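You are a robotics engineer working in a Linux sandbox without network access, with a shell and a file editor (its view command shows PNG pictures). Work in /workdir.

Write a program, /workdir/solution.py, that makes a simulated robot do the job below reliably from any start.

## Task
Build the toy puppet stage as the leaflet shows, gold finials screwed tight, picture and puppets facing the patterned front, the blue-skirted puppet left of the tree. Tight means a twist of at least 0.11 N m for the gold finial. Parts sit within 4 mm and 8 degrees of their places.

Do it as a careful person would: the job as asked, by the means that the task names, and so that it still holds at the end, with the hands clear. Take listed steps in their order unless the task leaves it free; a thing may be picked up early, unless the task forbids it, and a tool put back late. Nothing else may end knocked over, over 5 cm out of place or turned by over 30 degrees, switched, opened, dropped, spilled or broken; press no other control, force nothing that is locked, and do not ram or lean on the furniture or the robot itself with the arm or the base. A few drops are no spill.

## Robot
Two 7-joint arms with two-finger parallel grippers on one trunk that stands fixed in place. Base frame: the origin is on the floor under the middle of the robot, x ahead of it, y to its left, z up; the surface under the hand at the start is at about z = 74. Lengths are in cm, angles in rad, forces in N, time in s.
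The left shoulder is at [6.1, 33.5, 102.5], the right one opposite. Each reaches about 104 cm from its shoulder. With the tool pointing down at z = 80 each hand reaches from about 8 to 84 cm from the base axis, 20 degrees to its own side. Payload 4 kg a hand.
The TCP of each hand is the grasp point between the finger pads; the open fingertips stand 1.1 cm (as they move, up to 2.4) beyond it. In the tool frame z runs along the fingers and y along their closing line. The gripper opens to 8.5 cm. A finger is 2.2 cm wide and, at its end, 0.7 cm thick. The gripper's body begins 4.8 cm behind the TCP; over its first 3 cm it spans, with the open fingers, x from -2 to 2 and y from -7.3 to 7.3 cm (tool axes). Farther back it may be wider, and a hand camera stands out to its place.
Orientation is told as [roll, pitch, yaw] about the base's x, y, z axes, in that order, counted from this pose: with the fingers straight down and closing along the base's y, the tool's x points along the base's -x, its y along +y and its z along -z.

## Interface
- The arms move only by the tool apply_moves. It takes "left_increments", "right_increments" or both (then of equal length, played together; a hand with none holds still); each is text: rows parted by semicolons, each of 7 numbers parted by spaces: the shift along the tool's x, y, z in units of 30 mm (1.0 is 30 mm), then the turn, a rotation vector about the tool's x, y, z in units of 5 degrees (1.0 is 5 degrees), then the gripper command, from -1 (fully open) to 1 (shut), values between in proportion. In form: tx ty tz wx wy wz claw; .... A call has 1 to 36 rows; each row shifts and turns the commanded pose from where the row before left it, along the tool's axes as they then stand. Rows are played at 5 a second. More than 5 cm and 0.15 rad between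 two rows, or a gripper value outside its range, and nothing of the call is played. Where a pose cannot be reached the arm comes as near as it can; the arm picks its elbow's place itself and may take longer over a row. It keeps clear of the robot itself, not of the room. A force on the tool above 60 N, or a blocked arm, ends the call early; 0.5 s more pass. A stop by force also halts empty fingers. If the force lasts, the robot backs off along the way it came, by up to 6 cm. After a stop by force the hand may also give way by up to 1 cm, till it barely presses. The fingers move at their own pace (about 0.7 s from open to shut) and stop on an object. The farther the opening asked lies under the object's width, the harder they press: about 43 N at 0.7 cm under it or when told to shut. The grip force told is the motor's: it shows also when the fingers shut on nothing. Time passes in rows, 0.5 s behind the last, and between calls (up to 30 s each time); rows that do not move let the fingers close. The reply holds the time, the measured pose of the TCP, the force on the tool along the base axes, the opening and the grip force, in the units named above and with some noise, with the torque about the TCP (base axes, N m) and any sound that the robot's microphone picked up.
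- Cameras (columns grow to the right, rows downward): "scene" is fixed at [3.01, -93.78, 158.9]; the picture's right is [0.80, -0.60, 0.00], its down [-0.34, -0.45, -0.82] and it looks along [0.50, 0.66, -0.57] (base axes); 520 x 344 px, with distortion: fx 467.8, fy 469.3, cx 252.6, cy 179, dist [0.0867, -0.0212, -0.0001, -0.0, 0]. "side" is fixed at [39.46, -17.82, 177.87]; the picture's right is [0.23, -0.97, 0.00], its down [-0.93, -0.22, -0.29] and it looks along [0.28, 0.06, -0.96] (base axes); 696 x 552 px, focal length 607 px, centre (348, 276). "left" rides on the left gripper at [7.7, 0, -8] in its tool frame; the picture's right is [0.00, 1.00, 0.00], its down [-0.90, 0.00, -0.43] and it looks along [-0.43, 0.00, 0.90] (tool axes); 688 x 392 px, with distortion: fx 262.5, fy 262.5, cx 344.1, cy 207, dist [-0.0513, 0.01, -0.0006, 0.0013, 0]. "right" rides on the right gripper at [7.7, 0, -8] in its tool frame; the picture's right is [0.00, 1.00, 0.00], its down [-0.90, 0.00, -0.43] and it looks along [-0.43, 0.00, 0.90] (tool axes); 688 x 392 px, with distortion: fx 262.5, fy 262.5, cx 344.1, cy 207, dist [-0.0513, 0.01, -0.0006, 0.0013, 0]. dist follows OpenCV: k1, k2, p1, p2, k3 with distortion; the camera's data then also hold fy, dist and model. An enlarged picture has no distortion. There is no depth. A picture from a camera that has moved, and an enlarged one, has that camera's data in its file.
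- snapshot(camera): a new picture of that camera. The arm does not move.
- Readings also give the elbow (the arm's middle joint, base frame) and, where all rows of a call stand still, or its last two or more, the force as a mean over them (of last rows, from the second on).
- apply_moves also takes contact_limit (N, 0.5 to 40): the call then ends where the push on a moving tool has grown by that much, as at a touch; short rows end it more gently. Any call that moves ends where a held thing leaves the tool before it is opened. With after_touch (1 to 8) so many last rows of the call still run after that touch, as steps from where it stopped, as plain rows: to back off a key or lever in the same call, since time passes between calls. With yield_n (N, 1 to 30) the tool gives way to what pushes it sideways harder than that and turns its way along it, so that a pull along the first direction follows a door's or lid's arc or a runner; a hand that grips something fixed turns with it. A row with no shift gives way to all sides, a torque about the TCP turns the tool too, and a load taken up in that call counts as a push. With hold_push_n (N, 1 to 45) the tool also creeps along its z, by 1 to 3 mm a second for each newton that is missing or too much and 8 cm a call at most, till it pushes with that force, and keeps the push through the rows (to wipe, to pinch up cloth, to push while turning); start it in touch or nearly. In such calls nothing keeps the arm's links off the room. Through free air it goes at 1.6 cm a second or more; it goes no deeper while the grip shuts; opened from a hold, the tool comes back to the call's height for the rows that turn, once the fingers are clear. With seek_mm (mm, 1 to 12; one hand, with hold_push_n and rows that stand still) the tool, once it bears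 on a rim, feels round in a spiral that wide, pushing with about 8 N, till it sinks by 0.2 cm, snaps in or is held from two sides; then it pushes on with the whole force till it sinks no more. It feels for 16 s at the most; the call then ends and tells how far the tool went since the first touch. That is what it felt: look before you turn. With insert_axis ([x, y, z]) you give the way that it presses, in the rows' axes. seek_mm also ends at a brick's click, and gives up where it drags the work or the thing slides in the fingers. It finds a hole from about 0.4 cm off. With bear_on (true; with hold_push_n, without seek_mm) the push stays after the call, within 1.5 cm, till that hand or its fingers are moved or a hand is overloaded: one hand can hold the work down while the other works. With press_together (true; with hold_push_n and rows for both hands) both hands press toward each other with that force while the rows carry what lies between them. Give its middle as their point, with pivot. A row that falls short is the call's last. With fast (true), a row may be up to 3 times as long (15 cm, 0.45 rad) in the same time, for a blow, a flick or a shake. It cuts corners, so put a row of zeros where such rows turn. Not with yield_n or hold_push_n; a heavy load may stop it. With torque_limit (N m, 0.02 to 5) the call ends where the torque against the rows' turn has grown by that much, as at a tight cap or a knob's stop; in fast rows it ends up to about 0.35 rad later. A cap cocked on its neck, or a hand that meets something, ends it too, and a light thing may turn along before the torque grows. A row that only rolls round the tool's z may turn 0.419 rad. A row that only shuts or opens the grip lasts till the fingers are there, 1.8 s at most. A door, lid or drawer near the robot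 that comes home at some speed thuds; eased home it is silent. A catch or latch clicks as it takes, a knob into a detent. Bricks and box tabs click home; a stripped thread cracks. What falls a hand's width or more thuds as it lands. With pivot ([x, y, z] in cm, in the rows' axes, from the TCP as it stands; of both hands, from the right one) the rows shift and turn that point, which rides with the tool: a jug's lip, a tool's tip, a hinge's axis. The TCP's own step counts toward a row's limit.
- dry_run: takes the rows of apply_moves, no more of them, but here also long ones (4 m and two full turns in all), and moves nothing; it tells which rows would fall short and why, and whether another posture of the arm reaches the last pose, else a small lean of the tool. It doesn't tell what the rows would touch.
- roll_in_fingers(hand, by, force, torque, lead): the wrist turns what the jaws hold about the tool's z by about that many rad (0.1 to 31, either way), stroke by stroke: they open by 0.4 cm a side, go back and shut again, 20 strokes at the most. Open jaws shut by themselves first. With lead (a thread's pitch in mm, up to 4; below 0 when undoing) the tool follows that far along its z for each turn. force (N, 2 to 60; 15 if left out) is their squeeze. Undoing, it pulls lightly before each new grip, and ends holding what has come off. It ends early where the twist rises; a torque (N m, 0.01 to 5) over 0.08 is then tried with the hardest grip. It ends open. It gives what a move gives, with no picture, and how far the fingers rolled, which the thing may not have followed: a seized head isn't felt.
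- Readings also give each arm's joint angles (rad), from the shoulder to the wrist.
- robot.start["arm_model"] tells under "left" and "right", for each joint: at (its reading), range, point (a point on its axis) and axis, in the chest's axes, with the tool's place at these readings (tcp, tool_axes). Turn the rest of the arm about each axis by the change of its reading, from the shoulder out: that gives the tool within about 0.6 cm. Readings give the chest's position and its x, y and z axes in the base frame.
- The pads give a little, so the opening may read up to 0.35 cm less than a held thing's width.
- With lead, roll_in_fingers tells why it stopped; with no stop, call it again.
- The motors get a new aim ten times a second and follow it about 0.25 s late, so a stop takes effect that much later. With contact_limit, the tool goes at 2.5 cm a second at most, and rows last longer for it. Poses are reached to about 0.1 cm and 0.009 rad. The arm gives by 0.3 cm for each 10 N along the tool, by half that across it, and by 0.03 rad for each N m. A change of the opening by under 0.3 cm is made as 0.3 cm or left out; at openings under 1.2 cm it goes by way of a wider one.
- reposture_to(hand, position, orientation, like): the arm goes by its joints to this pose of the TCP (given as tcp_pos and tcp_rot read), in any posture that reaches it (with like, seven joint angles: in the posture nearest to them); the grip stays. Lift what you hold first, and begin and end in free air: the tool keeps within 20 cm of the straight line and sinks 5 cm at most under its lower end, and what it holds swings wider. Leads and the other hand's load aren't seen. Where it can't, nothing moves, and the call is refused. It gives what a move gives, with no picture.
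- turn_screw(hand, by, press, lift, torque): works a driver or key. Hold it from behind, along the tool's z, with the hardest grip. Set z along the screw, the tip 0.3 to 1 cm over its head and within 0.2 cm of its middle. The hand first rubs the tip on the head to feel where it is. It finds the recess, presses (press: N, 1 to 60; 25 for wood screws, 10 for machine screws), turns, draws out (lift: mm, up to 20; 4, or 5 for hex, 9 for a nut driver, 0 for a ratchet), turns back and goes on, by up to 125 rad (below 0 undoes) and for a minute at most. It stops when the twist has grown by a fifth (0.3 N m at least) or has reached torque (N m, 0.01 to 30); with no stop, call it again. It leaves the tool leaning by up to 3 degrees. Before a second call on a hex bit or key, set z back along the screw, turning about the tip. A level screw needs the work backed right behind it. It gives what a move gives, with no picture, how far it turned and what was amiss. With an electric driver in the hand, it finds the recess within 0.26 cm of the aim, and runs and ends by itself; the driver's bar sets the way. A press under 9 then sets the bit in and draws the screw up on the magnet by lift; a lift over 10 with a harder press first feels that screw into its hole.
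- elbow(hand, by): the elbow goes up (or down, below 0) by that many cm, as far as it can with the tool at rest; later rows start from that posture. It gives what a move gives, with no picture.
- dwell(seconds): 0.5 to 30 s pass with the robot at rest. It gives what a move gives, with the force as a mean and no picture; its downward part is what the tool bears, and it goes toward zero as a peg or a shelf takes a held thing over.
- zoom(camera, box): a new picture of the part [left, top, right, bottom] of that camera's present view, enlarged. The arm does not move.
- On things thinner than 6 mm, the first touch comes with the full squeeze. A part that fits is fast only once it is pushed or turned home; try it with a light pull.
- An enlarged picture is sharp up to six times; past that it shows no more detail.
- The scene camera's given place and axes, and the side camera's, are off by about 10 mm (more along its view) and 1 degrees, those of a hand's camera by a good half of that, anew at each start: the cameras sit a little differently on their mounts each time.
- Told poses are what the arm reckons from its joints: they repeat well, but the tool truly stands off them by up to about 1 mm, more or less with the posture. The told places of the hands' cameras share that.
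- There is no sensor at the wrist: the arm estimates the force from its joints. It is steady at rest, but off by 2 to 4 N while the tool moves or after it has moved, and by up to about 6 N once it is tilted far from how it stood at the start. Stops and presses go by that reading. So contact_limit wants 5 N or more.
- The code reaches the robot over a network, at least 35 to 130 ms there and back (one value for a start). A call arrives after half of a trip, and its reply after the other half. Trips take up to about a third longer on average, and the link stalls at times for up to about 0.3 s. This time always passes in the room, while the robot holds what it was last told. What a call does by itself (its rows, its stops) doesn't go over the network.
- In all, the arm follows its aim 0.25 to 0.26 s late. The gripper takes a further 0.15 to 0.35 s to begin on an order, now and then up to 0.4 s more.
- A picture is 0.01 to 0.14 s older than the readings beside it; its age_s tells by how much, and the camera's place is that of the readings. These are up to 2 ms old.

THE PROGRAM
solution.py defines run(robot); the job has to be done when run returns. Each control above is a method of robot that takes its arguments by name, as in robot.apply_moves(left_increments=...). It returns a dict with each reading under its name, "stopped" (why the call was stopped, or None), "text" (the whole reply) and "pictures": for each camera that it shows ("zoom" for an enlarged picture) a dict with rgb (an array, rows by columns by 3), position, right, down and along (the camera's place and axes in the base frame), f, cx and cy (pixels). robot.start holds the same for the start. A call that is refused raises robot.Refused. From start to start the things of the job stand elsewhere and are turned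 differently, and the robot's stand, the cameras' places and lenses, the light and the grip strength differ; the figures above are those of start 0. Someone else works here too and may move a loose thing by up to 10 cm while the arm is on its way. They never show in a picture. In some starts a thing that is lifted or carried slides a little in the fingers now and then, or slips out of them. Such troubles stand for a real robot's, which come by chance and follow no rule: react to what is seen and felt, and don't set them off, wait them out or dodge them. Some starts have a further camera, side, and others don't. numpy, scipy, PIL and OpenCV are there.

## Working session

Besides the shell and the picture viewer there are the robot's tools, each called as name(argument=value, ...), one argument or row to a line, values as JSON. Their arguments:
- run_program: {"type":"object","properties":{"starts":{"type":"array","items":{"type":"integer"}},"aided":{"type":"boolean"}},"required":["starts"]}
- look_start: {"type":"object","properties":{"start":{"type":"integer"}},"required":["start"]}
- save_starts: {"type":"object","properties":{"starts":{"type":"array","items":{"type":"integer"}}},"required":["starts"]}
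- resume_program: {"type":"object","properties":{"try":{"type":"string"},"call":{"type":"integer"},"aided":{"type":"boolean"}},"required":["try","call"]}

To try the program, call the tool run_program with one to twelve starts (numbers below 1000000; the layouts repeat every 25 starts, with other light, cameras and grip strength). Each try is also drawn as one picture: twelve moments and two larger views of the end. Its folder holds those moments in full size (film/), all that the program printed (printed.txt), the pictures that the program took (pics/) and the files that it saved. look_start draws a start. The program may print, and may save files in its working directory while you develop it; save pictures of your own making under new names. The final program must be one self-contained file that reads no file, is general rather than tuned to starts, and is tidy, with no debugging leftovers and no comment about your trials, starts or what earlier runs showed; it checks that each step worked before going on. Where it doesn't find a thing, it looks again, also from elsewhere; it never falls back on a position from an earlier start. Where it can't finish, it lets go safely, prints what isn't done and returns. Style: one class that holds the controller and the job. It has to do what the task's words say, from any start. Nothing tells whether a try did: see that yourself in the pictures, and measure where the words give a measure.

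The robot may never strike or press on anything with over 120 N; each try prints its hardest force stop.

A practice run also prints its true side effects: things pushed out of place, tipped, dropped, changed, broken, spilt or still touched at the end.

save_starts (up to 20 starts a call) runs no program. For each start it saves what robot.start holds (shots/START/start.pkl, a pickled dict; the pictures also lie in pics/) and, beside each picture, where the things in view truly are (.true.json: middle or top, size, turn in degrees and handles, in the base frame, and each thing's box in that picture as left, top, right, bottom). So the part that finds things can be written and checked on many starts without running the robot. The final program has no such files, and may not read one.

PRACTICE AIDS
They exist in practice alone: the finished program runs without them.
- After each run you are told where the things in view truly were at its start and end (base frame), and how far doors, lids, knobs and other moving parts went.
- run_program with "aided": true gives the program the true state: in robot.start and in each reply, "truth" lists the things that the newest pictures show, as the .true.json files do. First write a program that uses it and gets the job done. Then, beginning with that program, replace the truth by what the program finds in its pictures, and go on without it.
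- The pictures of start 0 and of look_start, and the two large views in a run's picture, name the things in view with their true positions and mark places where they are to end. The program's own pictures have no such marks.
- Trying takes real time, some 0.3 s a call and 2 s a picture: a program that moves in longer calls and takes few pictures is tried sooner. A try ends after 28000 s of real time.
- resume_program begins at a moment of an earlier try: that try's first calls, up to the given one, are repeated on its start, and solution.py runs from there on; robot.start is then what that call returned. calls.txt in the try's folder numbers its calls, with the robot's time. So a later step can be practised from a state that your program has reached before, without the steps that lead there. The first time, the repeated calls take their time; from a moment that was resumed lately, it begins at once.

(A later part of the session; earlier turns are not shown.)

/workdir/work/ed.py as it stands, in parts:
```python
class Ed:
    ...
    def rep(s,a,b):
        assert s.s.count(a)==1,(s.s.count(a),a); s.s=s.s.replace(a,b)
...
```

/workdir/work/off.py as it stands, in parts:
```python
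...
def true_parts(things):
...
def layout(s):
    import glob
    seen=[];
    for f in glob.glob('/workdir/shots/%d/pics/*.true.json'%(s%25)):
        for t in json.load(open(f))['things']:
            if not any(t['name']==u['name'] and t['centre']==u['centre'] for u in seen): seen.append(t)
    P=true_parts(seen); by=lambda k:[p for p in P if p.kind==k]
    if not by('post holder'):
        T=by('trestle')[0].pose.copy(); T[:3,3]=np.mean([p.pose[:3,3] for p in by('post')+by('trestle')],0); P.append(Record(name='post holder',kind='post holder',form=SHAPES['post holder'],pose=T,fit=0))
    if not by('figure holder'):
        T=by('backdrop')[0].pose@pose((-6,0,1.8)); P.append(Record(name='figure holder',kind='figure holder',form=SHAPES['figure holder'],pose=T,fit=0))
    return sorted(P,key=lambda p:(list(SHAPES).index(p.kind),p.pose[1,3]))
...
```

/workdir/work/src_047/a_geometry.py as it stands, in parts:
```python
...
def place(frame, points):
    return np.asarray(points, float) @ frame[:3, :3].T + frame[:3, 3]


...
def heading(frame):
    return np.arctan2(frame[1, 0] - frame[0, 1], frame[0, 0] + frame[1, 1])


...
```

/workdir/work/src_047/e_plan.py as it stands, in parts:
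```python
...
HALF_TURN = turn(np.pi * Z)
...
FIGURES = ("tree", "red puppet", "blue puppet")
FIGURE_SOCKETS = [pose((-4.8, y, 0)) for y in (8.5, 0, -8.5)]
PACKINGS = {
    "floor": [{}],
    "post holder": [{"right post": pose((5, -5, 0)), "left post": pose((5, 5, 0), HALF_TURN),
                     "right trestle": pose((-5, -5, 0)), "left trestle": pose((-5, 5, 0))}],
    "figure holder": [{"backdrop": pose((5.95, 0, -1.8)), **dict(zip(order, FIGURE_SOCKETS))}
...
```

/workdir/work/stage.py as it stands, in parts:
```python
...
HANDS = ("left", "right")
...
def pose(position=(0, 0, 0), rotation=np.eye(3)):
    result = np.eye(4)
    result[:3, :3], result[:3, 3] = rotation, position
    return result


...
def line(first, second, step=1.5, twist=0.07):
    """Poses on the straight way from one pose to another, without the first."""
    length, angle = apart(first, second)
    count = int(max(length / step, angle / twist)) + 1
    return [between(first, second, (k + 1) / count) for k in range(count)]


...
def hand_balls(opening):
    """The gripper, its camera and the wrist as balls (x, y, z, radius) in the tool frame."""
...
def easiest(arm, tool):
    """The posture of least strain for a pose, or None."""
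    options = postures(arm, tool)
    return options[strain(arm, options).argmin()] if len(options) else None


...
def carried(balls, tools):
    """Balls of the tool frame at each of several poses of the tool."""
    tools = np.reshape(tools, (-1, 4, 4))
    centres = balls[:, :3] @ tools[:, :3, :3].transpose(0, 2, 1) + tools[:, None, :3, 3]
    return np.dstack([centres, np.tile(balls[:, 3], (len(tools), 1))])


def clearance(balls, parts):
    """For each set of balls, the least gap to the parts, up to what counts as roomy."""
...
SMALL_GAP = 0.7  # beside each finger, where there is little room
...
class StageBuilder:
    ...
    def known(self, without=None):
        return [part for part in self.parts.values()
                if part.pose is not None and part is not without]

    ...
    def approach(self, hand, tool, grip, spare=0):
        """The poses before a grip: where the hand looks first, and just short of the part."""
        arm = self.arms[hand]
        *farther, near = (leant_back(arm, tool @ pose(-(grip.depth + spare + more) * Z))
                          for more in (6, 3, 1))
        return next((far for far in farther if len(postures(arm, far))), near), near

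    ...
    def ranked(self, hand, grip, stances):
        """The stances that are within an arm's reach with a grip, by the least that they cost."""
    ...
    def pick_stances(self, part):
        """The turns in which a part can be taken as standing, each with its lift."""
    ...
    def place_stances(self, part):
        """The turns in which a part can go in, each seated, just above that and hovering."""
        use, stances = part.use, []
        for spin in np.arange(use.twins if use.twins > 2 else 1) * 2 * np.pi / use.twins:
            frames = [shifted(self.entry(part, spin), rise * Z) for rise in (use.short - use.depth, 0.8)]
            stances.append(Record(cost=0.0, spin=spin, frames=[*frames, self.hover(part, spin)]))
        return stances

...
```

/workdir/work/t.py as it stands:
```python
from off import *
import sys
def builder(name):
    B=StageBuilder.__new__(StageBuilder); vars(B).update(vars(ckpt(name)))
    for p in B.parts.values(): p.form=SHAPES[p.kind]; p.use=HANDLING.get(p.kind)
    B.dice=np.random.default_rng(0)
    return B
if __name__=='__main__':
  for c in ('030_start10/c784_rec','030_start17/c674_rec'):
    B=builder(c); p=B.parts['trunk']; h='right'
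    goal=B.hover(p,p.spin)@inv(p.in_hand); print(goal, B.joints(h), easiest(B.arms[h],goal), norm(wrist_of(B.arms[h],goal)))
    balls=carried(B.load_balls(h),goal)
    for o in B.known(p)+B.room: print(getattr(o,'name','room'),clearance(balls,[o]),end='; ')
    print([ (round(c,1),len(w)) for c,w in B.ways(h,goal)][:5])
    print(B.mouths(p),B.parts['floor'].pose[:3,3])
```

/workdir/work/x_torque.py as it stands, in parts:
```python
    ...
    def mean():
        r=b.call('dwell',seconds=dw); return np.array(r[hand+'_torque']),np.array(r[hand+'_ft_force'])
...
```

```bash
cd /workdir/work; export OMP_NUM_THREADS=1 OPENBLAS_NUM_THREADS=1; grep -h "choose_grip right post" ../runs/*_start{8,108,308}/log.txt; cat > t18.py <<'E'
from t import *
import stage
B=builder('048_start533/c0*_install'); part=B.parts['right post']
picks,places=B.pick_stances(part),B.place_stances(part)
for hand in HANDS:
  for g in part.use.grips:
    r=B.ranked(hand,g,picks),B.ranked(hand,g,places)
    if r[0] and r[1]:
        out=[]
        for st,gap in((picks[0],g.gap),(places[0],SMALL_GAP)):
            arm,tools=B.arms[hand],np.array(st.frames)@g.pose
            far,near=B.approach(hand,tools[0],g)
            J=[easiest(arm,t) is not None for t in(near,tools[0],tools[-1])]
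            path=carried(hand_balls(g.width+2*gap),[far,*line(far,near,3),*line(near,tools[0],1)])
            o={getattr(q,'name','room'):min(clearance(path,[q]).min(),clearance(carried(hand_balls(g.width),tools),[q]).min()) for q in B.known(part)+B.room}
            k=min(o,key=o.get)
            out.append('%s own %.2f %s %.2f'%(''.join('01'[j] for j in J),clearance(path,[Record(form=part.form,pose=st.frames[0])]).min(),k,o[k]))
        print(hand,'%.1f'%g.cost,g.pose[:3,3].round(1),g.pose[:3,2].round(2),g.pose[:3,0].round(1),out)
E
python t18.py
```

```text
 44   63.7    choose_grip right post left cost 2.4 at [-0.5  0.  10. ] z [ 0.71  0.   -0.71] x [-0.7  0.  -0.7]
 53   91.8    choose_grip right post left cost 2.5 at [-0.5  0.  10. ] z [ 0.71  0.   -0.71] x [-0.7  0.  -0.7]
left 5.0 [-0.6  0.   9.2] [0.87 0.   0.5 ] [ 0.5  0.  -0.9] ['111 own 1.19 gable -4.72', '111 own 0.69 floor -3.16']
left 5.0 [-0.6  0.   9.2] [0.87 0.   0.5 ] [-0.5  0.   0.9] ['111 own 1.19 gable -4.72', '111 own 0.69 trunk -3.09']
left 4.0 [-0.7  0.   9.3] [0.97 0.   0.26] [ 0.3  0.  -1. ] ['111 own 1.19 gable -3.48', '111 own 0.69 floor -3.19']
left 4.0 [-0.7  0.   9.3] [0.97 0.   0.26] [-0.3  0.   1. ] ['111 own 1.19 gable -3.48', '111 own 0.69 tree -0.79']
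left 3.0 [-0.7  0.   9.5] [ 1.  0. -0.] [-0.  0. -1.] ['111 own 1.19 right trestle -1.90', '111 own 0.69 floor -0.71']
left 3.0 [-0.7  0.   9.5] [ 1.  0. -0.] [ 0. -0.  1.] ['111 own 1.19 right trestle -0.90', '111 own 0.69 tree -0.27']
left 2.0 [-0.7  0.   9.7] [ 0.97  0.   -0.26] [-0.3  0.  -1. ] ['111 own 1.19 right trestle -1.61', '111 own 0.69 backdrop -0.00']
left 2.0 [-0.7  0.   9.7] [ 0.97  0.   -0.26] [ 0.3 -0.   1. ] ['111 own 1.19 right trestle 2.03', '111 own 0.69 backdrop -0.00']
left 1.0 [-0.6  0.   9.8] [ 0.87  0.   -0.5 ] [-0.5  0.  -0.9] ['111 own 1.19 right trestle 1.80', '111 own 0.69 backdrop -0.02']
left 1.0 [-0.6  0.   9.8] [ 0.87  0.   -0.5 ] [ 0.5 -0.   0.9] ['111 own 1.19 left post 3.85', '111 own 0.69 backdrop -0.02']
left 0.0 [-0.5  0.  10. ] [ 0.71  0.   -0.71] [-0.7  0.  -0.7] ['111 own 1.19 left post 3.58', '111 own 0.69 backdrop -0.02']
left 0.0 [-0.5  0.  10. ] [ 0.71  0.   -0.71] [ 0.7 -0.   0.7] ['111 own 1.19 left post 3.58', '111 own 0.69 backdrop -0.02']
left 5.4 [-0.6  0.   6.7] [0.87 0.   0.5 ] [ 0.5  0.  -0.9] ['111 own 1.19 right trestle -4.60', '111 own 0.69 floor -3.25']
left 5.4 [-0.6  0.   6.7] [0.87 0.   0.5 ] [-0.5  0.   0.9] ['111 own 1.19 right trestle -4.60', '111 own 0.69 floor -3.25']
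left 4.4 [-0.7  0.   6.8] [0.97 0.   0.26] [ 0.3  0.  -1. ] ['111 own 1.19 gable -4.69', '111 own 0.69 floor -3.19']
left 4.4 [-0.7  0.   6.8] [0.97 0.   0.26] [-0.3  0.   1. ] ['111 own 1.19 gable -4.69', '111 own 0.69 floor -2.11']
left 3.4 [-0.7  0.   7. ] [ 1.  0. -0.] [-0.  0. -1.] ['111 own 1.19 post holder -3.00', '111 own 0.69 floor -2.41']
left 3.4 [-0.7  0.   7. ] [ 1.  0. -0.] [ 0. -0.  1.] ['111 own 1.19 right trestle -1.90', '111 own 0.69 tree -0.99']
left 2.4 [-0.7  0.   7.2] [ 0.97  0.   -0.26] [-0.3  0.  -1. ] ['111 own 1.19 right trestle -1.71', '111 own 0.69 tree -0.11']
left 2.4 [-0.7  0.   7.2] [ 0.97  0.   -0.26] [ 0.3 -0.   1. ] ['111 own 1.19 right trestle -0.47', '111 own 0.69 tree -0.11']
left 1.4 [-0.6  0.   7.3] [ 0.87  0.   -0.5 ] [-0.5  0.  -0.9] ['111 own 1.19 right trestle -0.35', '111 own 0.69 backdrop -0.02']
left 1.4 [-0.6  0.   7.3] [ 0.87  0.   -0.5 ] [ 0.5 -0.   0.9] ['111 own 1.19 right trestle 2.55', '111 own 0.69 backdrop -0.02']
left 0.4 [-0.5  0.   7.5] [ 0.71  0.   -0.71] [-0.7  0.  -0.7] ['111 own 1.19 right trestle 2.79', '111 own 0.69 backdrop -0.02']
left 0.4 [-0.5  0.   7.5] [ 0.71  0.   -0.71] [ 0.7 -0.   0.7] ['111 own 1.11 left post 3.59', '111 own 0.69 backdrop -0.02']
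left 5.8 [-0.6  0.  11.7] [0.87 0.   0.5 ] [ 0.5  0.  -0.9] ['111 own 1.19 gable -4.82', '111 own 0.69 trunk -3.09']
left 5.8 [-0.6  0.  11.7] [0.87 0.   0.5 ] [-0.5  0.   0.9] ['111 own 1.19 gable -4.82', '111 own 0.69 trunk -3.09']
left 4.8 [-0.7  0.  11.8] [0.97 0.   0.26] [ 0.3  0.  -1. ] ['111 own 1.19 floor -2.45', '111 own 0.69 trunk -1.80']
left 4.8 [-0.7  0.  11.8] [0.97 0.   0.26] [-0.3  0.   1. ] ['111 own 1.19 gable -2.22', '111 own 0.69 tree -0.54']
left 3.8 [-0.7  0.  12. ] [ 1.  0. -0.] [-0.  0. -1.] ['111 own 1.19 right trestle -1.90', '111 own 0.69 backdrop 0.03']
left 3.8 [-0.7  0.  12. ] [ 1.  0. -0.] [ 0. -0.  1.] ['111 own 1.19 right trestle 1.60', '111 own 0.69 backdrop 0.03']
left 2.8 [-0.7  0.  12.2] [ 0.97  0.   -0.26] [-0.3  0.  -1. ] ['111 own 1.19 right trestle 0.69', '111 own 0.69 backdrop -0.00']
left 2.8 [-0.7  0.  12.2] [ 0.97  0.   -0.26] [ 0.3 -0.   1. ] ['111 own 1.19 left post 4.00', '111 own 0.69 backdrop -0.00']
left 1.8 [-0.6  0.  12.3] [ 0.87  0.   -0.5 ] [-0.5  0.  -0.9] ['111 own 1.19 left post 3.85', '111 own 0.69 backdrop -0.02']
left 1.8 [-0.6  0.  12.3] [ 0.87  0.   -0.5 ] [ 0.5 -0.   0.9] ['111 own 1.19 left post 3.85', '111 own 0.69 backdrop -0.02']
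left 0.8 [-0.5  0.  12.5] [ 0.71  0.   -0.71] [-0.7  0.  -0.7] ['111 own 1.19 left post 3.63', '111 own 0.69 backdrop -0.02']
left 0.8 [-0.5  0.  12.5] [ 0.71  0.   -0.71] [ 0.7 -0.   0.7] ['111 own 1.19 left post 3.63', '111 own 0.69 backdrop -0.02']
right 5.0 [-0.6  0.   9.2] [0.87 0.   0.5 ] [ 0.5  0.  -0.9] ['111 own 1.19 gable -4.72', '111 own 0.69 floor -3.16']
right 5.0 [-0.6  0.   9.2] [0.87 0.   0.5 ] [-0.5  0.   0.9] ['111 own 1.19 gable -4.72', '111 own 0.69 trunk -3.09']
right 4.0 [-0.7  0.   9.3] [0.97 0.   0.26] [ 0.3  0.  -1. ] ['111 own 1.19 gable -3.48', '111 own 0.69 floor -3.19']
right 4.0 [-0.7  0.   9.3] [0.97 0.   0.26] [-0.3  0.   1. ] ['111 own 1.19 gable -3.48', '111 own 0.69 tree -0.79']
right 3.0 [-0.7  0.   9.5] [ 1.  0. -0.] [-0.  0. -1.] ['111 own 1.19 right trestle -1.90', '111 own 0.69 floor -0.71']
right 3.0 [-0.7  0.   9.5] [ 1.  0. -0.] [ 0. -0.  1.] ['111 own 1.19 right trestle -0.90', '111 own 0.69 tree -0.27']
right 2.0 [-0.7  0.   9.7] [ 0.97  0.   -0.26] [-0.3  0.  -1. ] ['111 own 1.19 right trestle -1.61', '111 own 0.69 backdrop -0.00']
right 2.0 [-0.7  0.   9.7] [ 0.97  0.   -0.26] [ 0.3 -0.   1. ] ['111 own 1.19 right trestle 2.03', '111 own 0.69 backdrop -0.00']
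right 1.0 [-0.6  0.   9.8] [ 0.87  0.   -0.5 ] [-0.5  0.  -0.9] ['111 own 1.19 right trestle 1.80', '111 own 0.69 backdrop -0.02']
right 1.0 [-0.6  0.   9.8] [ 0.87  0.   -0.5 ] [ 0.5 -0.   0.9] ['111 own 1.19 left post 3.85', '111 own 0.69 backdrop -0.02']
right 0.0 [-0.5  0.  10. ] [ 0.71  0.   -0.71] [-0.7  0.  -0.7] ['111 own 1.19 left post 3.58', '111 own 0.69 backdrop -0.02']
right 0.0 [-0.5  0.  10. ] [ 0.71  0.   -0.71] [ 0.7 -0.   0.7] ['111 own 1.19 left post 3.58', '111 own 0.69 backdrop -0.02']
right 5.4 [-0.6  0.   6.7] [0.87 0.   0.5 ] [ 0.5  0.  -0.9] ['111 own 1.19 right trestle -4.60', '111 own 0.69 floor -3.25']
right 5.4 [-0.6  0.   6.7] [0.87 0.   0.5 ] [-0.5  0.   0.9] ['111 own 1.19 right trestle -4.60', '111 own 0.69 floor -3.25']
right 4.4 [-0.7  0.   6.8] [0.97 0.   0.26] [ 0.3  0.  -1. ] ['111 own 1.19 gable -4.69', '111 own 0.69 floor -3.19']
right 4.4 [-0.7  0.   6.8] [0.97 0.   0.26] [-0.3  0.   1. ] ['111 own 1.19 gable -4.69', '111 own 0.69 floor -2.11']
right 3.4 [-0.7  0.   7. ] [ 1.  0. -0.] [-0.  0. -1.] ['111 own 1.19 post holder -3.00', '111 own 0.69 floor -2.41']
right 3.4 [-0.7  0.   7. ] [ 1.  0. -0.] [ 0. -0.  1.] ['111 own 1.19 right trestle -1.90', '111 own 0.69 tree -0.99']
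right 2.4 [-0.7  0.   7.2] [ 0.97  0.   -0.26] [-0.3  0.  -1. ] ['111 own 1.19 right trestle -1.71', '111 own 0.69 tree -0.11']
right 2.4 [-0.7  0.   7.2] [ 0.97  0.   -0.26] [ 0.3 -0.   1. ] ['111 own 1.19 right trestle -0.47', '111 own 0.69 tree -0.11']
right 1.4 [-0.6  0.   7.3] [ 0.87  0.   -0.5 ] [-0.5  0.  -0.9] ['111 own 1.19 right trestle -0.35', '111 own 0.69 backdrop -0.02']
right 1.4 [-0.6  0.   7.3] [ 0.87  0.   -0.5 ] [ 0.5 -0.   0.9] ['111 own 1.19 right trestle 2.55', '111 own 0.69 backdrop -0.02']
right 0.4 [-0.5  0.   7.5] [ 0.71  0.   -0.71] [-0.7  0.  -0.7] ['111 own 1.19 right trestle 2.79', '111 own 0.69 backdrop -0.02']
right 0.4 [-0.5  0.   7.5] [ 0.71  0.   -0.71] [ 0.7 -0.   0.7] ['111 own 1.11 left post 3.59', '111 own 0.69 backdrop -0.02']
right 5.8 [-0.6  0.  11.7] [0.87 0.   0.5 ] [ 0.5  0.  -0.9] ['111 own 1.19 gable -4.82', '111 own 0.69 trunk -3.09']
right 5.8 [-0.6  0.  11.7] [0.87 0.   0.5 ] [-0.5  0.   0.9] ['111 own 1.19 gable -4.82', '111 own 0.69 trunk -3.09']
right 4.8 [-0.7  0.  11.8] [0.97 0.   0.26] [ 0.3  0.  -1. ] ['111 own 1.19 floor -2.45', '111 own 0.69 trunk -1.80']
right 4.8 [-0.7  0.  11.8] [0.97 0.   0.26] [-0.3  0.   1. ] ['111 own 1.19 gable -2.22', '111 own 0.69 tree -0.54']
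right 3.8 [-0.7  0.  12. ] [ 1.  0. -0.] [-0.  0. -1.] ['111 own 1.19 right trestle -1.90', '111 own 0.69 backdrop 0.03']
right 3.8 [-0.7  0.  12. ] [ 1.  0. -0.] [ 0. -0.  1.] ['111 own 1.19 right trestle 1.60', '111 own 0.69 backdrop 0.03']
right 2.8 [-0.7  0.  12.2] [ 0.97  0.   -0.26] [-0.3  0.  -1. ] ['111 own 1.19 right trestle 0.69', '111 own 0.69 backdrop -0.00']
right 2.8 [-0.7  0.  12.2] [ 0.97  0.   -0.26] [ 0.3 -0.   1. ] ['111 own 1.19 left post 4.00', '111 own 0.69 backdrop -0.00']
right 1.8 [-0.6  0.  12.3] [ 0.87  0.   -0.5 ] [-0.5  0.  -0.9] ['111 own 1.19 left post 3.85', '111 own 0.69 backdrop -0.02']
right 1.8 [-0.6  0.  12.3] [ 0.87  0.   -0.5 ] [ 0.5 -0.   0.9] ['111 own 1.19 left post 3.85', '111 own 0.69 backdrop -0.02']
right 0.8 [-0.5  0.  12.5] [ 0.71  0.   -0.71] [-0.7  0.  -0.7] ['111 own 1.19 left post 3.63', '111 own 0.69 backdrop -0.02']
right 0.8 [-0.5  0.  12.5] [ 0.71  0.   -0.71] [ 0.7 -0.   0.7] ['111 own 1.19 left post 3.63', '111 own 0.69 backdrop -0.02']
```

```bash
cd /workdir/work; export OMP_NUM_THREADS=1 OPENBLAS_NUM_THREADS=1; cat > t19.py <<'E'
from off import *
for s in range(25):
    seen=[]
    for f in glob.glob('/workdir/shots/%d/pics/*.true.json'%s):
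        for t in json.load(open(f))['things']:
            if not any(t['name']==u['name'] and t['centre']==u['centre'] for u in seen): seen.append(t)
    P=true_parts(seen); by=lambda k:[p.pose for p in P if p.kind==k]
    o='%2d '%s
    if by('figure holder'):
        H=by('figure holder')[0]; o+=' '.join('%s %s'%(k[:4],(inv(H)@by(k)[0])[:2,3].round(1)) for k in('backdrop','tree','red puppet','blue puppet') if by(k))
        o+=' size %s'%[t.get('size') for t in seen if t['name']=='figure holder'][0]
    if by('post holder'):
        H=by('post holder')[0]; o+=' || '+' '.join('%s %s'%(k[:4],(inv(H)@T)[:2,3].round(1)) for k in('post','trestle') for T in by(k))
        o+=' size %s'%[t.get('size') for t in seen if t['name']=='post holder'][0]
    print(o)
E
python t19.py; grep -h "fit/confirm .* holder" ../runs/040*/log.txt | cut -c14-150
```

```text
 0 
 1 back [6. 0.] tree [-4.6  9. ] red  [-4.7  0.5] blue [-4.7 -8. ] size [26.0, 15.5, 2.2] || post [5.6 5. ] post [ 5.5 -5. ] tres [-4.5  5. ] tres [-4.5 -4.9] size [17.0, 16.0, 2.2]
 2  || post [5.5 5. ] post [ 5.4 -5. ] tres [-4.6  5. ] tres [-4.5 -4.9] size [17.0, 16.0, 2.2]
 3 back [ 5.9 -0.1] tree [-4.7  9. ] red  [-4.8  0.5] blue [-4.7 -8. ] size [26.0, 15.5, 2.2]
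 4 
 5 back [ 6.  -0.1] tree [-4.6  9. ] red  [-4.7  0.4] blue [-4.6 -8. ] size [26.0, 15.5, 2.2] || post [5.5 5. ] post [ 5.5 -5. ] tres [-4.6  5. ] tres [-4.6 -5. ] size [17.0, 16.0, 2.2]
 6 back [5.9 0. ] tree [-4.8  9. ] red  [-4.8  0.5] blue [-4.7 -8. ] size [26.0, 15.5, 2.2] || post [5.5 4.9] post [ 5.4 -5. ] tres [-4.5  5.1] tres [-4.6 -5. ] size [17.0, 16.0, 2.2]
 7 back [6.  0.1] tree [-4.8  9. ] red  [-4.8  0.5] blue [-4.7 -7.9] size [26.0, 15.5, 2.2] || post [5.5 5.1] post [ 5.6 -4.9] tres [-4.5  5. ] tres [-4.4 -5. ] size [17.0, 16.0, 2.2]
 8 back [6. 0.] tree [-4.9  8.9] red  [-4.8  0.4] blue [-4.6 -8. ] size [26.0, 15.5, 2.2] || post [5.6 5. ] post [ 5.5 -5. ] tres [-4.4  5. ] tres [-4.5 -5. ] size [17.0, 16.0, 2.2]
 9 back [ 6. -0.] tree [-4.6  9. ] red  [-4.8  0.6] blue [-4.7 -8. ] size [26.0, 15.5, 2.2]
10 back [ 6. -0.] tree [-4.7  9.1] red  [-4.8  0.6] blue [-4.7 -8. ] size [26.0, 15.5, 2.2]
11 back [6.  0.1] tree [-4.8  9. ] red  [-4.8  0.5] blue [-4.6 -8. ] size [26.0, 15.5, 2.2]
12 
13 back [5.9 0. ] tree [-4.8  9. ] red  [-4.8  0.5] blue [-4.7 -8. ] size [26.0, 15.5, 2.2] || post [5.5 5. ] post [ 5.5 -5. ] tres [-4.5  5. ] tres [-4.5 -5.1] size [17.0, 16.0, 2.2]
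14 
15 back [6. 0.] tree [-4.8  9. ] red  [-4.8  0.5] blue [-4.6 -8. ] size [26.0, 15.5, 2.2] || post [5.5 4.9] post [ 5.4 -5.1] tres [-4.5  5. ] tres [-4.6 -5. ] size [17.0, 16.0, 2.2]
16 back [5.9 0. ] tree [-4.8  8.9] red  [-4.9  0.4] blue [-4.7 -8.1] size [26.0, 15.5, 2.2] || post [5.4 5. ] post [ 5.5 -5. ] tres [-4.5  4.9] tres [-4.5 -5.1] size [17.0, 16.0, 2.2]
17 
18 back [6. 0.] tree [-4.7  8.9] red  [-4.7  0.4] blue [-4.6 -8.1] size [26.0, 15.5, 2.2] || post [5.4 5. ] post [ 5.4 -4.9] tres [-4.6  5. ] tres [-4.5 -5. ] size [17.0, 16.0, 2.2]
19 back [ 6.  -0.1] tree [-4.7  8.9] red  [-4.8  0.5] blue [-4.6 -8. ] size [26.0, 15.5, 2.2]
20 back [5.9 0.1] tree [-4.9  9. ] red  [-4.8  0.5] blue [-4.6 -8. ] size [26.0, 15.5, 2.2] || post [5.5 5. ] post [ 5.6 -5. ] tres [-4.4  5.1] tres [-4.4 -5. ] size [17.0, 16.0, 2.2]
21 back [5.9 0.1] tree [-4.8  9. ] red  [-4.7  0.4] blue [-4.6 -8. ] size [26.0, 15.5, 2.2]
22 back [5.9 0. ] tree [-4.7  9. ] red  [-4.8  0.6] blue [-4.7 -7.9] size [26.0, 15.5, 2.2] || post [5.5 5. ] post [ 5.5 -5. ] tres [-4.6  5. ] tres [-4.5 -5.1] size [17.0, 16.0, 2.2]
23 back [5.9 0. ] tree [-4.7  9.1] red  [-4.8  0.5] blue [-4.7 -7.9] size [26.0, 15.5, 2.2] || post [5.5 5. ] post [ 5.5 -5. ] tres [-4.5  5. ] tres [-4.4 -5. ] size [17.0, 16.0, 2.2]
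24 back [6. 0.] tree [-4.8  9. ] red  [-4.8  0.5] blue [-4.6 -8. ] size [26.0, 15.5, 2.2] || post [5.5 5. ] post [ 5.5 -5. ] tres [-4.5  5. ] tres [-4.5 -5. ] size [17.0, 16.0, 2.2]
 fit/confirm figure holder: fit 0.51 seen 87 moved [ 0.25 -0.35 -0.03] [-0.1 -0.  -0.6] (no truth)
 fit/confirm post holder: fit 0.56 seen 95 moved [0.1  0.11 0.  ] [0. 0. 0.] (no truth)
fit/confirm post holder: fit 0.44 seen 99 moved [ 0.46  0.11 -0.  ] [0.  0.  0.7] (no truth)
fit/confirm figure holder: fit 0.49 seen 81 moved [-0.48  0.12  0.07] [-0.  -0.   0.2] (no truth)
fit/confirm post holder: fit 0.48 seen 102 moved [ 0.06  0.03 -0.  ] [0. 0. 0.] (no truth)
fit/confirm figure holder: fit 0.58 seen 80 moved [-0.32  0.03  0.03] [-0.  -0.   0.1] (no truth)
fit/confirm post holder: fit 0.44 seen 99 moved [-0.04 -0.02 -0.  ] [ 0.  0. -0.] (no truth)
fit/confirm figure holder: fit 0.44 seen 81 moved [-0.03 -0.1   0.03] [ 0.  -0.1 -0.2] (no truth)
fit/confirm post holder: fit 0.44 seen 99 moved [ 0.01 -0.01 -0.  ] [ 0.  0. -0.] (no truth)
fit/confirm figure holder: fit 0.45 seen 82 moved [-0.18  0.16  0.05] [-0.  -0.  -0.1] (no truth)
 fit/confirm figure holder: fit 0.58 seen 87 moved [ 0.71  0.19 -0.02] [-0.   0.   5.4] err [ 0.05  0.01 -0.06] yaw -0 tilt 0/0
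 fit/confirm post holder: fit 0.57 seen 101 moved [-0.16  0.09  0.01] [0.  0.  0.1] (no truth)
fit/confirm post holder: fit 0.47 seen 108 moved [ 0.57  0.08 -0.  ] [0.  0.  0.5] (no truth)
fit/confirm figure holder: fit 0.55 seen 130 moved [ 0.04 -0.02 -0.  ] [-0.  -0.   0.1] err [-0.01  0.39 -0.07] yaw -0 tilt 0/0
 fit/confirm figure holder: fit 0.55 seen 85 moved [ 0.03 -0.17 -0.01] [-0.1  0.  -1.3] err [-0.03  0.01  0.07] yaw -1 tilt 0/0
 fit/confirm post holder: fit 0.55 seen 96 moved [0.09 0.15 0.  ] [ 0.  -0.  -0.1] (no truth)
 fit/confirm figure holder: fit 0.47 seen 85 moved [-0.08 -0.2  -0.02] [-0.1  0.  -1.4] err [ 0.07  0.12 -0.01] yaw -1 tilt 0/0
 fit/confirm post holder: fit 0.55 seen 102 moved [ 0.26  0.22 -0.  ] [ 0. -0. -0.] (no truth)
 fit/confirm figure holder: fit 0.58 seen 84 moved [ 0.08 -0.25 -0.01] [-0.1  0.  -1.4] err [-0.19  0.07  0.08] yaw -1 tilt 0/0
 fit/confirm post holder: fit 0.56 seen 101 moved [ 0.21  0.21 -0.  ] [-0.  0.  0.] (no truth)
 fit/confirm figure holder: fit 0.57 seen 83 moved [ 0.21 -0.45 -0.02] [-0.  -0.  -0.1] (no truth)
 fit/confirm post holder: fit 0.57 seen 102 moved [0.17 0.27 0.  ] [-0.   0.   0.1] (no truth)
fit/confirm post holder: fit 0.64 seen 107 moved [ 0.76  0.31 -0.03] [-0.   0.1  0.6] (no truth)
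fit/confirm figure holder: fit 0.59 seen 85 moved [ 0.02 -0.02 -0.02] [-0. -0. -0.] (no truth)
 fit/confirm figure holder: fit 0.58 seen 84 moved [-0.1  -0.24 -0.02] [-0.1  0.  -1.1] err [ 0.17 -0.06 -0.07] yaw -1 tilt 0/0
 fit/confirm post holder: fit 0.57 seen 99 moved [ 0.09  0.03 -0.  ] [ 0.  -0.   0.3] err [ 0.52 -0.29 -0.05] yaw 0 tilt 0/0
 fit/confirm figure holder: fit 0.57 seen 86 moved [ 0.53 -0.17 -0.01] [-0.1  0.   3. ] err [ 0.03  0.12 -0.01] yaw -1 tilt 0/0
 fit/confirm post holder: fit 0.47 seen 96 moved [ 0.09  0.03 -0.  ] [ 0.  -0.  -0.1] (no truth)
fit/confirm post holder: fit 0.50 seen 94 moved [ 0.51 -0.11 -0.01] [ 0.  -0.   0.3] (no truth)
fit/confirm figure holder: fit 0.52 seen 132 moved [-0.08  0.02  0.  ] [-0.  -0.   0.1] err [0.01 0.53 0.01] yaw -0 tilt 0/0
 fit/confirm figure holder: fit 0.50 seen 88 moved [ 0.22 -0.41 -0.01] [-0.  -0.   0.1] err [-0.23  0.24  0.06] yaw 0 tilt 0/0
 fit/confirm post holder: fit 0.55 seen 98 moved [-0.06  0.11  0.  ] [ 0.   0.  -0.1] (no truth)
 fit/confirm figure holder: fit 0.57 seen 88 moved [ 0.05 -0.24 -0.02] [-0.1  0.  -1.2] err [ 0.28  0.06 -0.11] yaw -1 tilt 0/0
 fit/confirm post holder: fit 0.47 seen 101 moved [0.1  0.01 0.  ] [ 0.  -0.  -0.2] (no truth)
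 fit/confirm figure holder: fit 0.60 seen 88 moved [-0.08 -0.22 -0.03] [-0.1 -0.  -1.3] err [ 0.34  0.15 -0.05] yaw -1 tilt 0/0
 fit/confirm post holder: fit 0.53 seen 93 moved [0.16 0.09 0.01] [ 0.  -0.  -0.1] (no truth)
 fit/confirm figure holder: fit 0.55 seen 85 moved [ 0.22 -0.52 -0.02] [-0.1  0.  -0.9] err [-0.06  0.15 -0.01] yaw -1 tilt 0/0
 fit/confirm post holder: fit 0.55 seen 89 moved [0.09 0.15 0.  ] [ 0.  -0.  -0.1] (no truth)
```

```bash
cd /workdir/work; export OMP_NUM_THREADS=1 OPENBLAS_NUM_THREADS=1; python - <<'E'
from ed import Ed
with Ed('src/e_plan.py') as e:
    e.rep('''[pose((-4.8, y, 0)) for y in (8.5, 0, -8.5)]''','''[pose((-4.75, y, 0)) for y in (9, 0.5, -8)]''')
    e.rep('''[{"right post": pose((5, -5, 0)), "left post": pose((5, 5, 0), HALF_TURN),
                     "right trestle": pose((-5, -5, 0)), "left trestle": pose((-5, 5, 0))}],''','''[{"right post": pose((5.5, -5, 0)), "left post": pose((5.5, 5, 0), HALF_TURN),
                     "right trestle": pose((-4.5, -5, 0)), "left trestle": pose((-4.5, 5, 0))}],''')
with Ed('off.py') as e:
    e.rep("np.mean([p.pose[:3,3] for p in by('post')+by('trestle')],0);","np.mean([p.pose[:3,3] for p in by('post')+by('trestle')],0); T=T@pose(-.5*X);")
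E
sh mk.sh; cat > t19.py <<'E'
from off import *
for s in range(25):
    P=layout(s); F=[p.pose for p in P if p.kind=='floor'][0]; o='%2d'%s
    for p in P:
        if p.kind in('post holder','figure holder','gable','trunk','finial'):
            T=inv(F)@p.pose; o+=' | %s %5.1f %5.1f %3.0f'%(p.kind[:4],*T[:2,3],np.degrees(heading(T)))
            sk=np.insert(place(p.pose,p.form.skin),3,0,axis=1); o+=' g%.1f'%clearance(sk,[q for q in P if q is not p and q.kind in('floor','post holder','figure holder','gable','trunk','finial')])
    print(o)
E
python t19.py; grep -h "not where it was\|was moved" ../runs/0[2-4]*/printed.txt | sed 's/^[0-9]* //' | sort | uniq -c; grep -H "fit/confirm leaflet\|guesses leaflet" ../runs/040*/log.txt ../runs/039*/log.txt | grep guesses | cut -c12-100
```

```text
 0 | post   4.3  33.1  13 g4.0 | figu   5.2 -34.6  -2 g4.0 | gabl -13.5   4.8  -0 g4.0 | fini -11.3  24.2  -3 g4.0 | fini -18.7  37.6 -34 g4.0 | trun -14.3 -24.1  -8 g4.0
 1 | post   4.2  27.5 -20 g2.5 | figu  -0.4 -32.8   7 g4.0 | gabl -12.2   4.4  -7 g3.0 | fini -16.0  30.7  18 g4.0 | fini  -5.9  38.0  21 g3.8 | trun -16.6 -23.9  -3 g4.0
 2 | post   4.2  29.5  -5 g4.0 | figu   2.9 -35.6  -3 g4.0 | gabl -15.5   3.5  -0 g4.0 | fini -17.9  32.3   6 g4.0 | fini -11.4  36.1  22 g4.0 | trun -16.4 -24.5  -8 g4.0
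 3 | post   3.3  34.5  25 g4.0 | figu   5.5 -35.7  10 g4.0 | gabl  -9.6   9.9 -18 g-0.0 | fini -14.0  22.2 -28 g4.0 | fini -17.7  34.0  33 g4.0 | trun -15.9 -22.0  -1 g4.0
 4 | post   6.4  28.6  18 g3.3 | figu  -0.0 -36.7  13 g4.0 | gabl -13.9   6.2 -20 g2.6 | fini -18.4  24.8 -25 g4.0 | fini  -4.5  39.6 -23 g4.0 | trun -16.6 -23.9  -3 g4.0
 5 | post   1.3  29.6 -17 g4.0 | figu   0.1 -32.6  -4 g4.0 | gabl -14.9   3.8   1 g4.0 | fini -19.4  21.9  33 g4.0 | fini -16.1  39.2   8 g4.0 | trun -16.6 -23.9  -3 g4.0
 6 | post  -3.9  26.5 -25 g0.6 | figu   3.0 -36.7   7 g4.0 | gabl -11.4   2.4  -2 g3.0 | fini -17.5  31.9  32 g4.0 | fini -17.4  40.0  14 g4.0 | trun -15.2 -24.0  -8 g3.1
 7 | post   2.6  27.9   6 g3.9 | figu   3.8 -34.6  22 g4.0 | gabl -12.9   4.1  -3 g2.2 | fini -13.6  33.4   7 g4.0 | fini -10.6  40.5  19 g4.0 | trun -16.7 -21.5  -5 g2.2
 8 | post   3.6  28.2  34 g1.9 | figu  -1.8 -28.1  -0 g0.3 | gabl -13.4   4.6 -19 g1.8 | fini -11.2  34.7 -10 g3.9 | fini -10.1  41.3  12 g4.0 | trun -16.6 -23.9  -3 g4.0
 9 | post   6.3  28.4  20 g2.9 | figu   4.0 -36.4  18 g4.0 | gabl -11.8   2.6  14 g0.5 | fini -17.5  26.0 -33 g4.0 | fini  -3.7  40.7 -16 g4.0 | trun -16.2 -21.8  -7 g4.0
10 | post   3.9  31.9 -31 g4.0 | figu   3.2 -36.6  18 g4.0 | gabl -12.7   5.0   2 g4.0 | fini -16.8  28.5   5 g4.0 | fini -13.7  36.5 -30 g4.0 | trun -16.6 -23.9  -3 g4.0
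11 | post   5.8  32.8 -10 g3.4 | figu   5.6 -34.2  16 g4.0 | gabl -14.9   8.9   2 g4.0 | fini  -7.7  23.6  22 g3.5 | fini  -5.9  40.4 -36 g3.6 | trun -17.0 -23.2  -2 g4.0
12 | post   7.2  31.6  13 g4.0 | figu   8.5 -35.3   6 g4.0 | gabl -11.4  12.1 -23 g2.0 | fini -11.9  26.6 -20 g3.8 | fini -12.1  42.8  37 g4.0 | trun -15.1 -27.9 -18 g4.0
13 | post   3.7  32.8  18 g4.0 | figu   0.6 -32.2   9 g3.3 | gabl -14.8  13.0  15 g3.3 | fini -19.0  32.8   4 g4.0 | fini -12.0  39.9  29 g4.0 | trun -17.6 -23.8  -1 g4.0
14 | post   7.0  29.9 -11 g4.0 | figu   2.6 -33.0 -22 g3.3 | gabl -13.6   4.7  10 g3.2 | fini -18.4  23.5  18 g4.0 | fini  -8.2  34.3  -7 g4.0 | trun -15.6 -23.8   3 g4.0
15 | post   4.3  27.7  26 g1.8 | figu   0.3 -35.3  -5 g4.0 | gabl -14.5   4.5  23 g1.2 | fini -12.6  21.1  24 g4.0 | fini -17.1  38.1 -26 g4.0 | trun -16.9 -22.1   7 g4.0
16 | post   3.5  31.6  28 g4.0 | figu  -1.4 -35.5  -5 g4.0 | gabl -10.1   8.3  -3 g1.8 | fini -17.0  25.1 -24 g4.0 | fini -14.8  41.9  24 g4.0 | trun -17.7 -21.0  -0 g4.0
17 | post   3.4  27.7  33 g1.4 | figu   4.7 -36.8   9 g4.0 | gabl -13.2   4.9 -15 g2.5 | fini -18.2  33.3 -27 g4.0 | fini  -8.8  40.0  27 g4.0 | trun -16.3 -24.4  -7 g4.0
18 | post  -3.8  27.9 -27 g1.9 | figu   2.8 -33.5  -1 g4.0 | gabl -12.0   4.2  -7 g2.7 | fini -17.1  20.5 -33 g3.0 | fini  -8.9  43.1  -8 g3.1 | trun -17.0 -22.9  -6 g3.9
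19 | post   5.7  30.4 -29 g4.0 | figu  -0.2 -32.5   4 g4.0 | gabl -12.0   9.5 -12 g2.9 | fini -16.3  32.0   8 g4.0 | fini  -9.4  39.0  26 g4.0 | trun -16.8 -22.8  -7 g4.0
20 | post   3.8  27.5  17 g2.3 | figu   0.6 -33.6  18 g4.0 | gabl -11.7   4.9  11 g1.1 | fini -12.0  35.7 -25 g3.9 | fini  -7.9  40.6  21 g3.9 | trun -16.6 -23.9  -3 g4.0
21 | post   3.2  28.1 -25 g2.2 | figu   1.3 -34.0 -22 g4.0 | gabl -15.3   5.9  -7 g4.0 | fini -14.1  26.9  18 g4.0 | fini -11.4  34.3  12 g4.0 | trun -16.6 -25.1  -3 g4.0
22 | post   5.4  34.6  18 g4.0 | figu   1.4 -33.0  -1 g4.0 | gabl -14.1   7.0 -16 g3.7 | fini -11.9  36.8   9 g3.9 | fini -17.2  40.3  -1 g3.8 | trun -16.1 -21.6  -2 g4.0
23 | post   8.7  33.7 -11 g4.0 | figu   0.4 -35.0   2 g4.0 | gabl -10.3  10.0   4 g1.3 | fini -17.4  31.0  33 g4.0 | fini -14.0  41.3 -36 g4.0 | trun -15.7 -23.4 -13 g4.0
24 | post  -2.6  30.1 -29 g3.4 | figu   3.3 -36.1  -1 g4.0 | gabl -13.7  10.5  14 g2.4 | fini -16.0  35.0 -19 g4.0 | fini -18.5  41.2  22 g4.0 | trun -15.8 -22.1   5 g4.0
      1    raise RuntimeError(f"the {part.name} is not where it was")
      1 RuntimeError: the backdrop is not where it was
      1 the left finial is not where it was
      2 the right finial is not where it was
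      1 the right trestle was moved
_start412/log.txt: 28   51.8    guesses leaflet 1.32 0.76 (84.4 -14.1 -9) | 0.72 0.39 (88
_start413/log.txt: 35   74.9    guesses leaflet 1.26 0.75 (80.4 -9.8 -18) | 0.57 0.29 (75
_start414/log.txt: 33   65.7    guesses leaflet 1.25 0.74 (83.4 -11.2 -16) | 0.62 0.30 (9
_start415/log.txt: 35   73.0    guesses leaflet 1.20 0.72 (82.4 -13.0 -10) | 0.51 0.21 (7
_start416/log.txt: 35   68.9    guesses leaflet 1.14 0.71 (77.5 -12.8 -15) | 0.57 0.27 (8
_start417/log.txt: 34   70.5    guesses leaflet 1.25 0.75 (83.4 -15.5 -5) | 0.54 0.22 (88
_start418/log.txt: 28   51.4    guesses leaflet 1.18 0.72 (84.4 -14.1 -10) | 0.54 0.24 (8
_start419/log.txt: 35   69.6    guesses leaflet 1.12 0.70 (83.5 -11.9 -5) | 0.70 0.33 (87
_start420/log.txt: 30   66.4    guesses leaflet 1.23 0.72 (84.1 -12.7 -10) | 0.59 0.33 (8
_start421/log.txt: 29   52.3    guesses leaflet 1.25 0.73 (85.7 -8.8 -6) | 0.49 0.21 (79.
_start422/log.txt: 35   69.8    guesses leaflet 1.20 0.74 (85.1 -11.4 -4) | 0.74 0.38 (86
_start423/log.txt: 34   68.0    guesses leaflet 1.30 0.76 (84.5 -14.8 -6) | 0.72 0.37 (86
_start301/log.txt: 28   50.1    guesses leaflet 1.21 0.69 (82.9 -13.7 -5) | 0.52 0.23 (88
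_start302/log.txt: 34   66.4    guesses leaflet 1.25 0.74 (84.5 -14.6 -3) | 0.64 0.27 (88
_start303/log.txt: 28   51.1    guesses leaflet 1.22 0.75 (83.2 -9.8 -7) | 0.67 0.35 (85.
_start304/log.txt: 27   48.3    guesses leaflet 1.19 0.72 (83.8 -13.5 -12) | 0.54 0.22 (9
_start306/log.txt: 29   51.9    guesses leaflet 1.20 0.70 (80.2 -16.3 -7) | 0.58 0.32 (83
_start307/log.txt: 28   52.1    guesses leaflet 1.34 0.75 (80.4 -12.7 -19) | 0.65 0.37 (8
_start308/log.txt: 35   73.1    guesses leaflet 1.11 0.68 (83.2 -12.2 -9) | 0.44 0.18 (85
_start309/log.txt: 26   46.1    guesses leaflet 1.24 0.75 (82.5 -14.3 -15) | 0.64 0.33 (8
_start311/log.txt: 39   68.7    guesses leaflet 1.39 0.76 (84.6 -12.9 -9) | 0.79 0.37 (88
_start314/log.txt: 35   73.5    guesses leaflet 1.26 0.77 (83.4 -11.1 -16) | 0.62 0.32 (8
_start316/log.txt: 33   67.7    guesses leaflet 1.09 0.70 (77.5 -12.6 -15) | 0.52 0.20 (8
_start316/log.txt: 50   95.8    guesses leaflet 1.14 0.69 (77.5 -12.6 -15) | 0.47 0.23 (7
_start323/log.txt: 28   52.1    guesses leaflet 1.28 0.76 (84.4 -14.8 -5) | 0.57 0.25 (89
```

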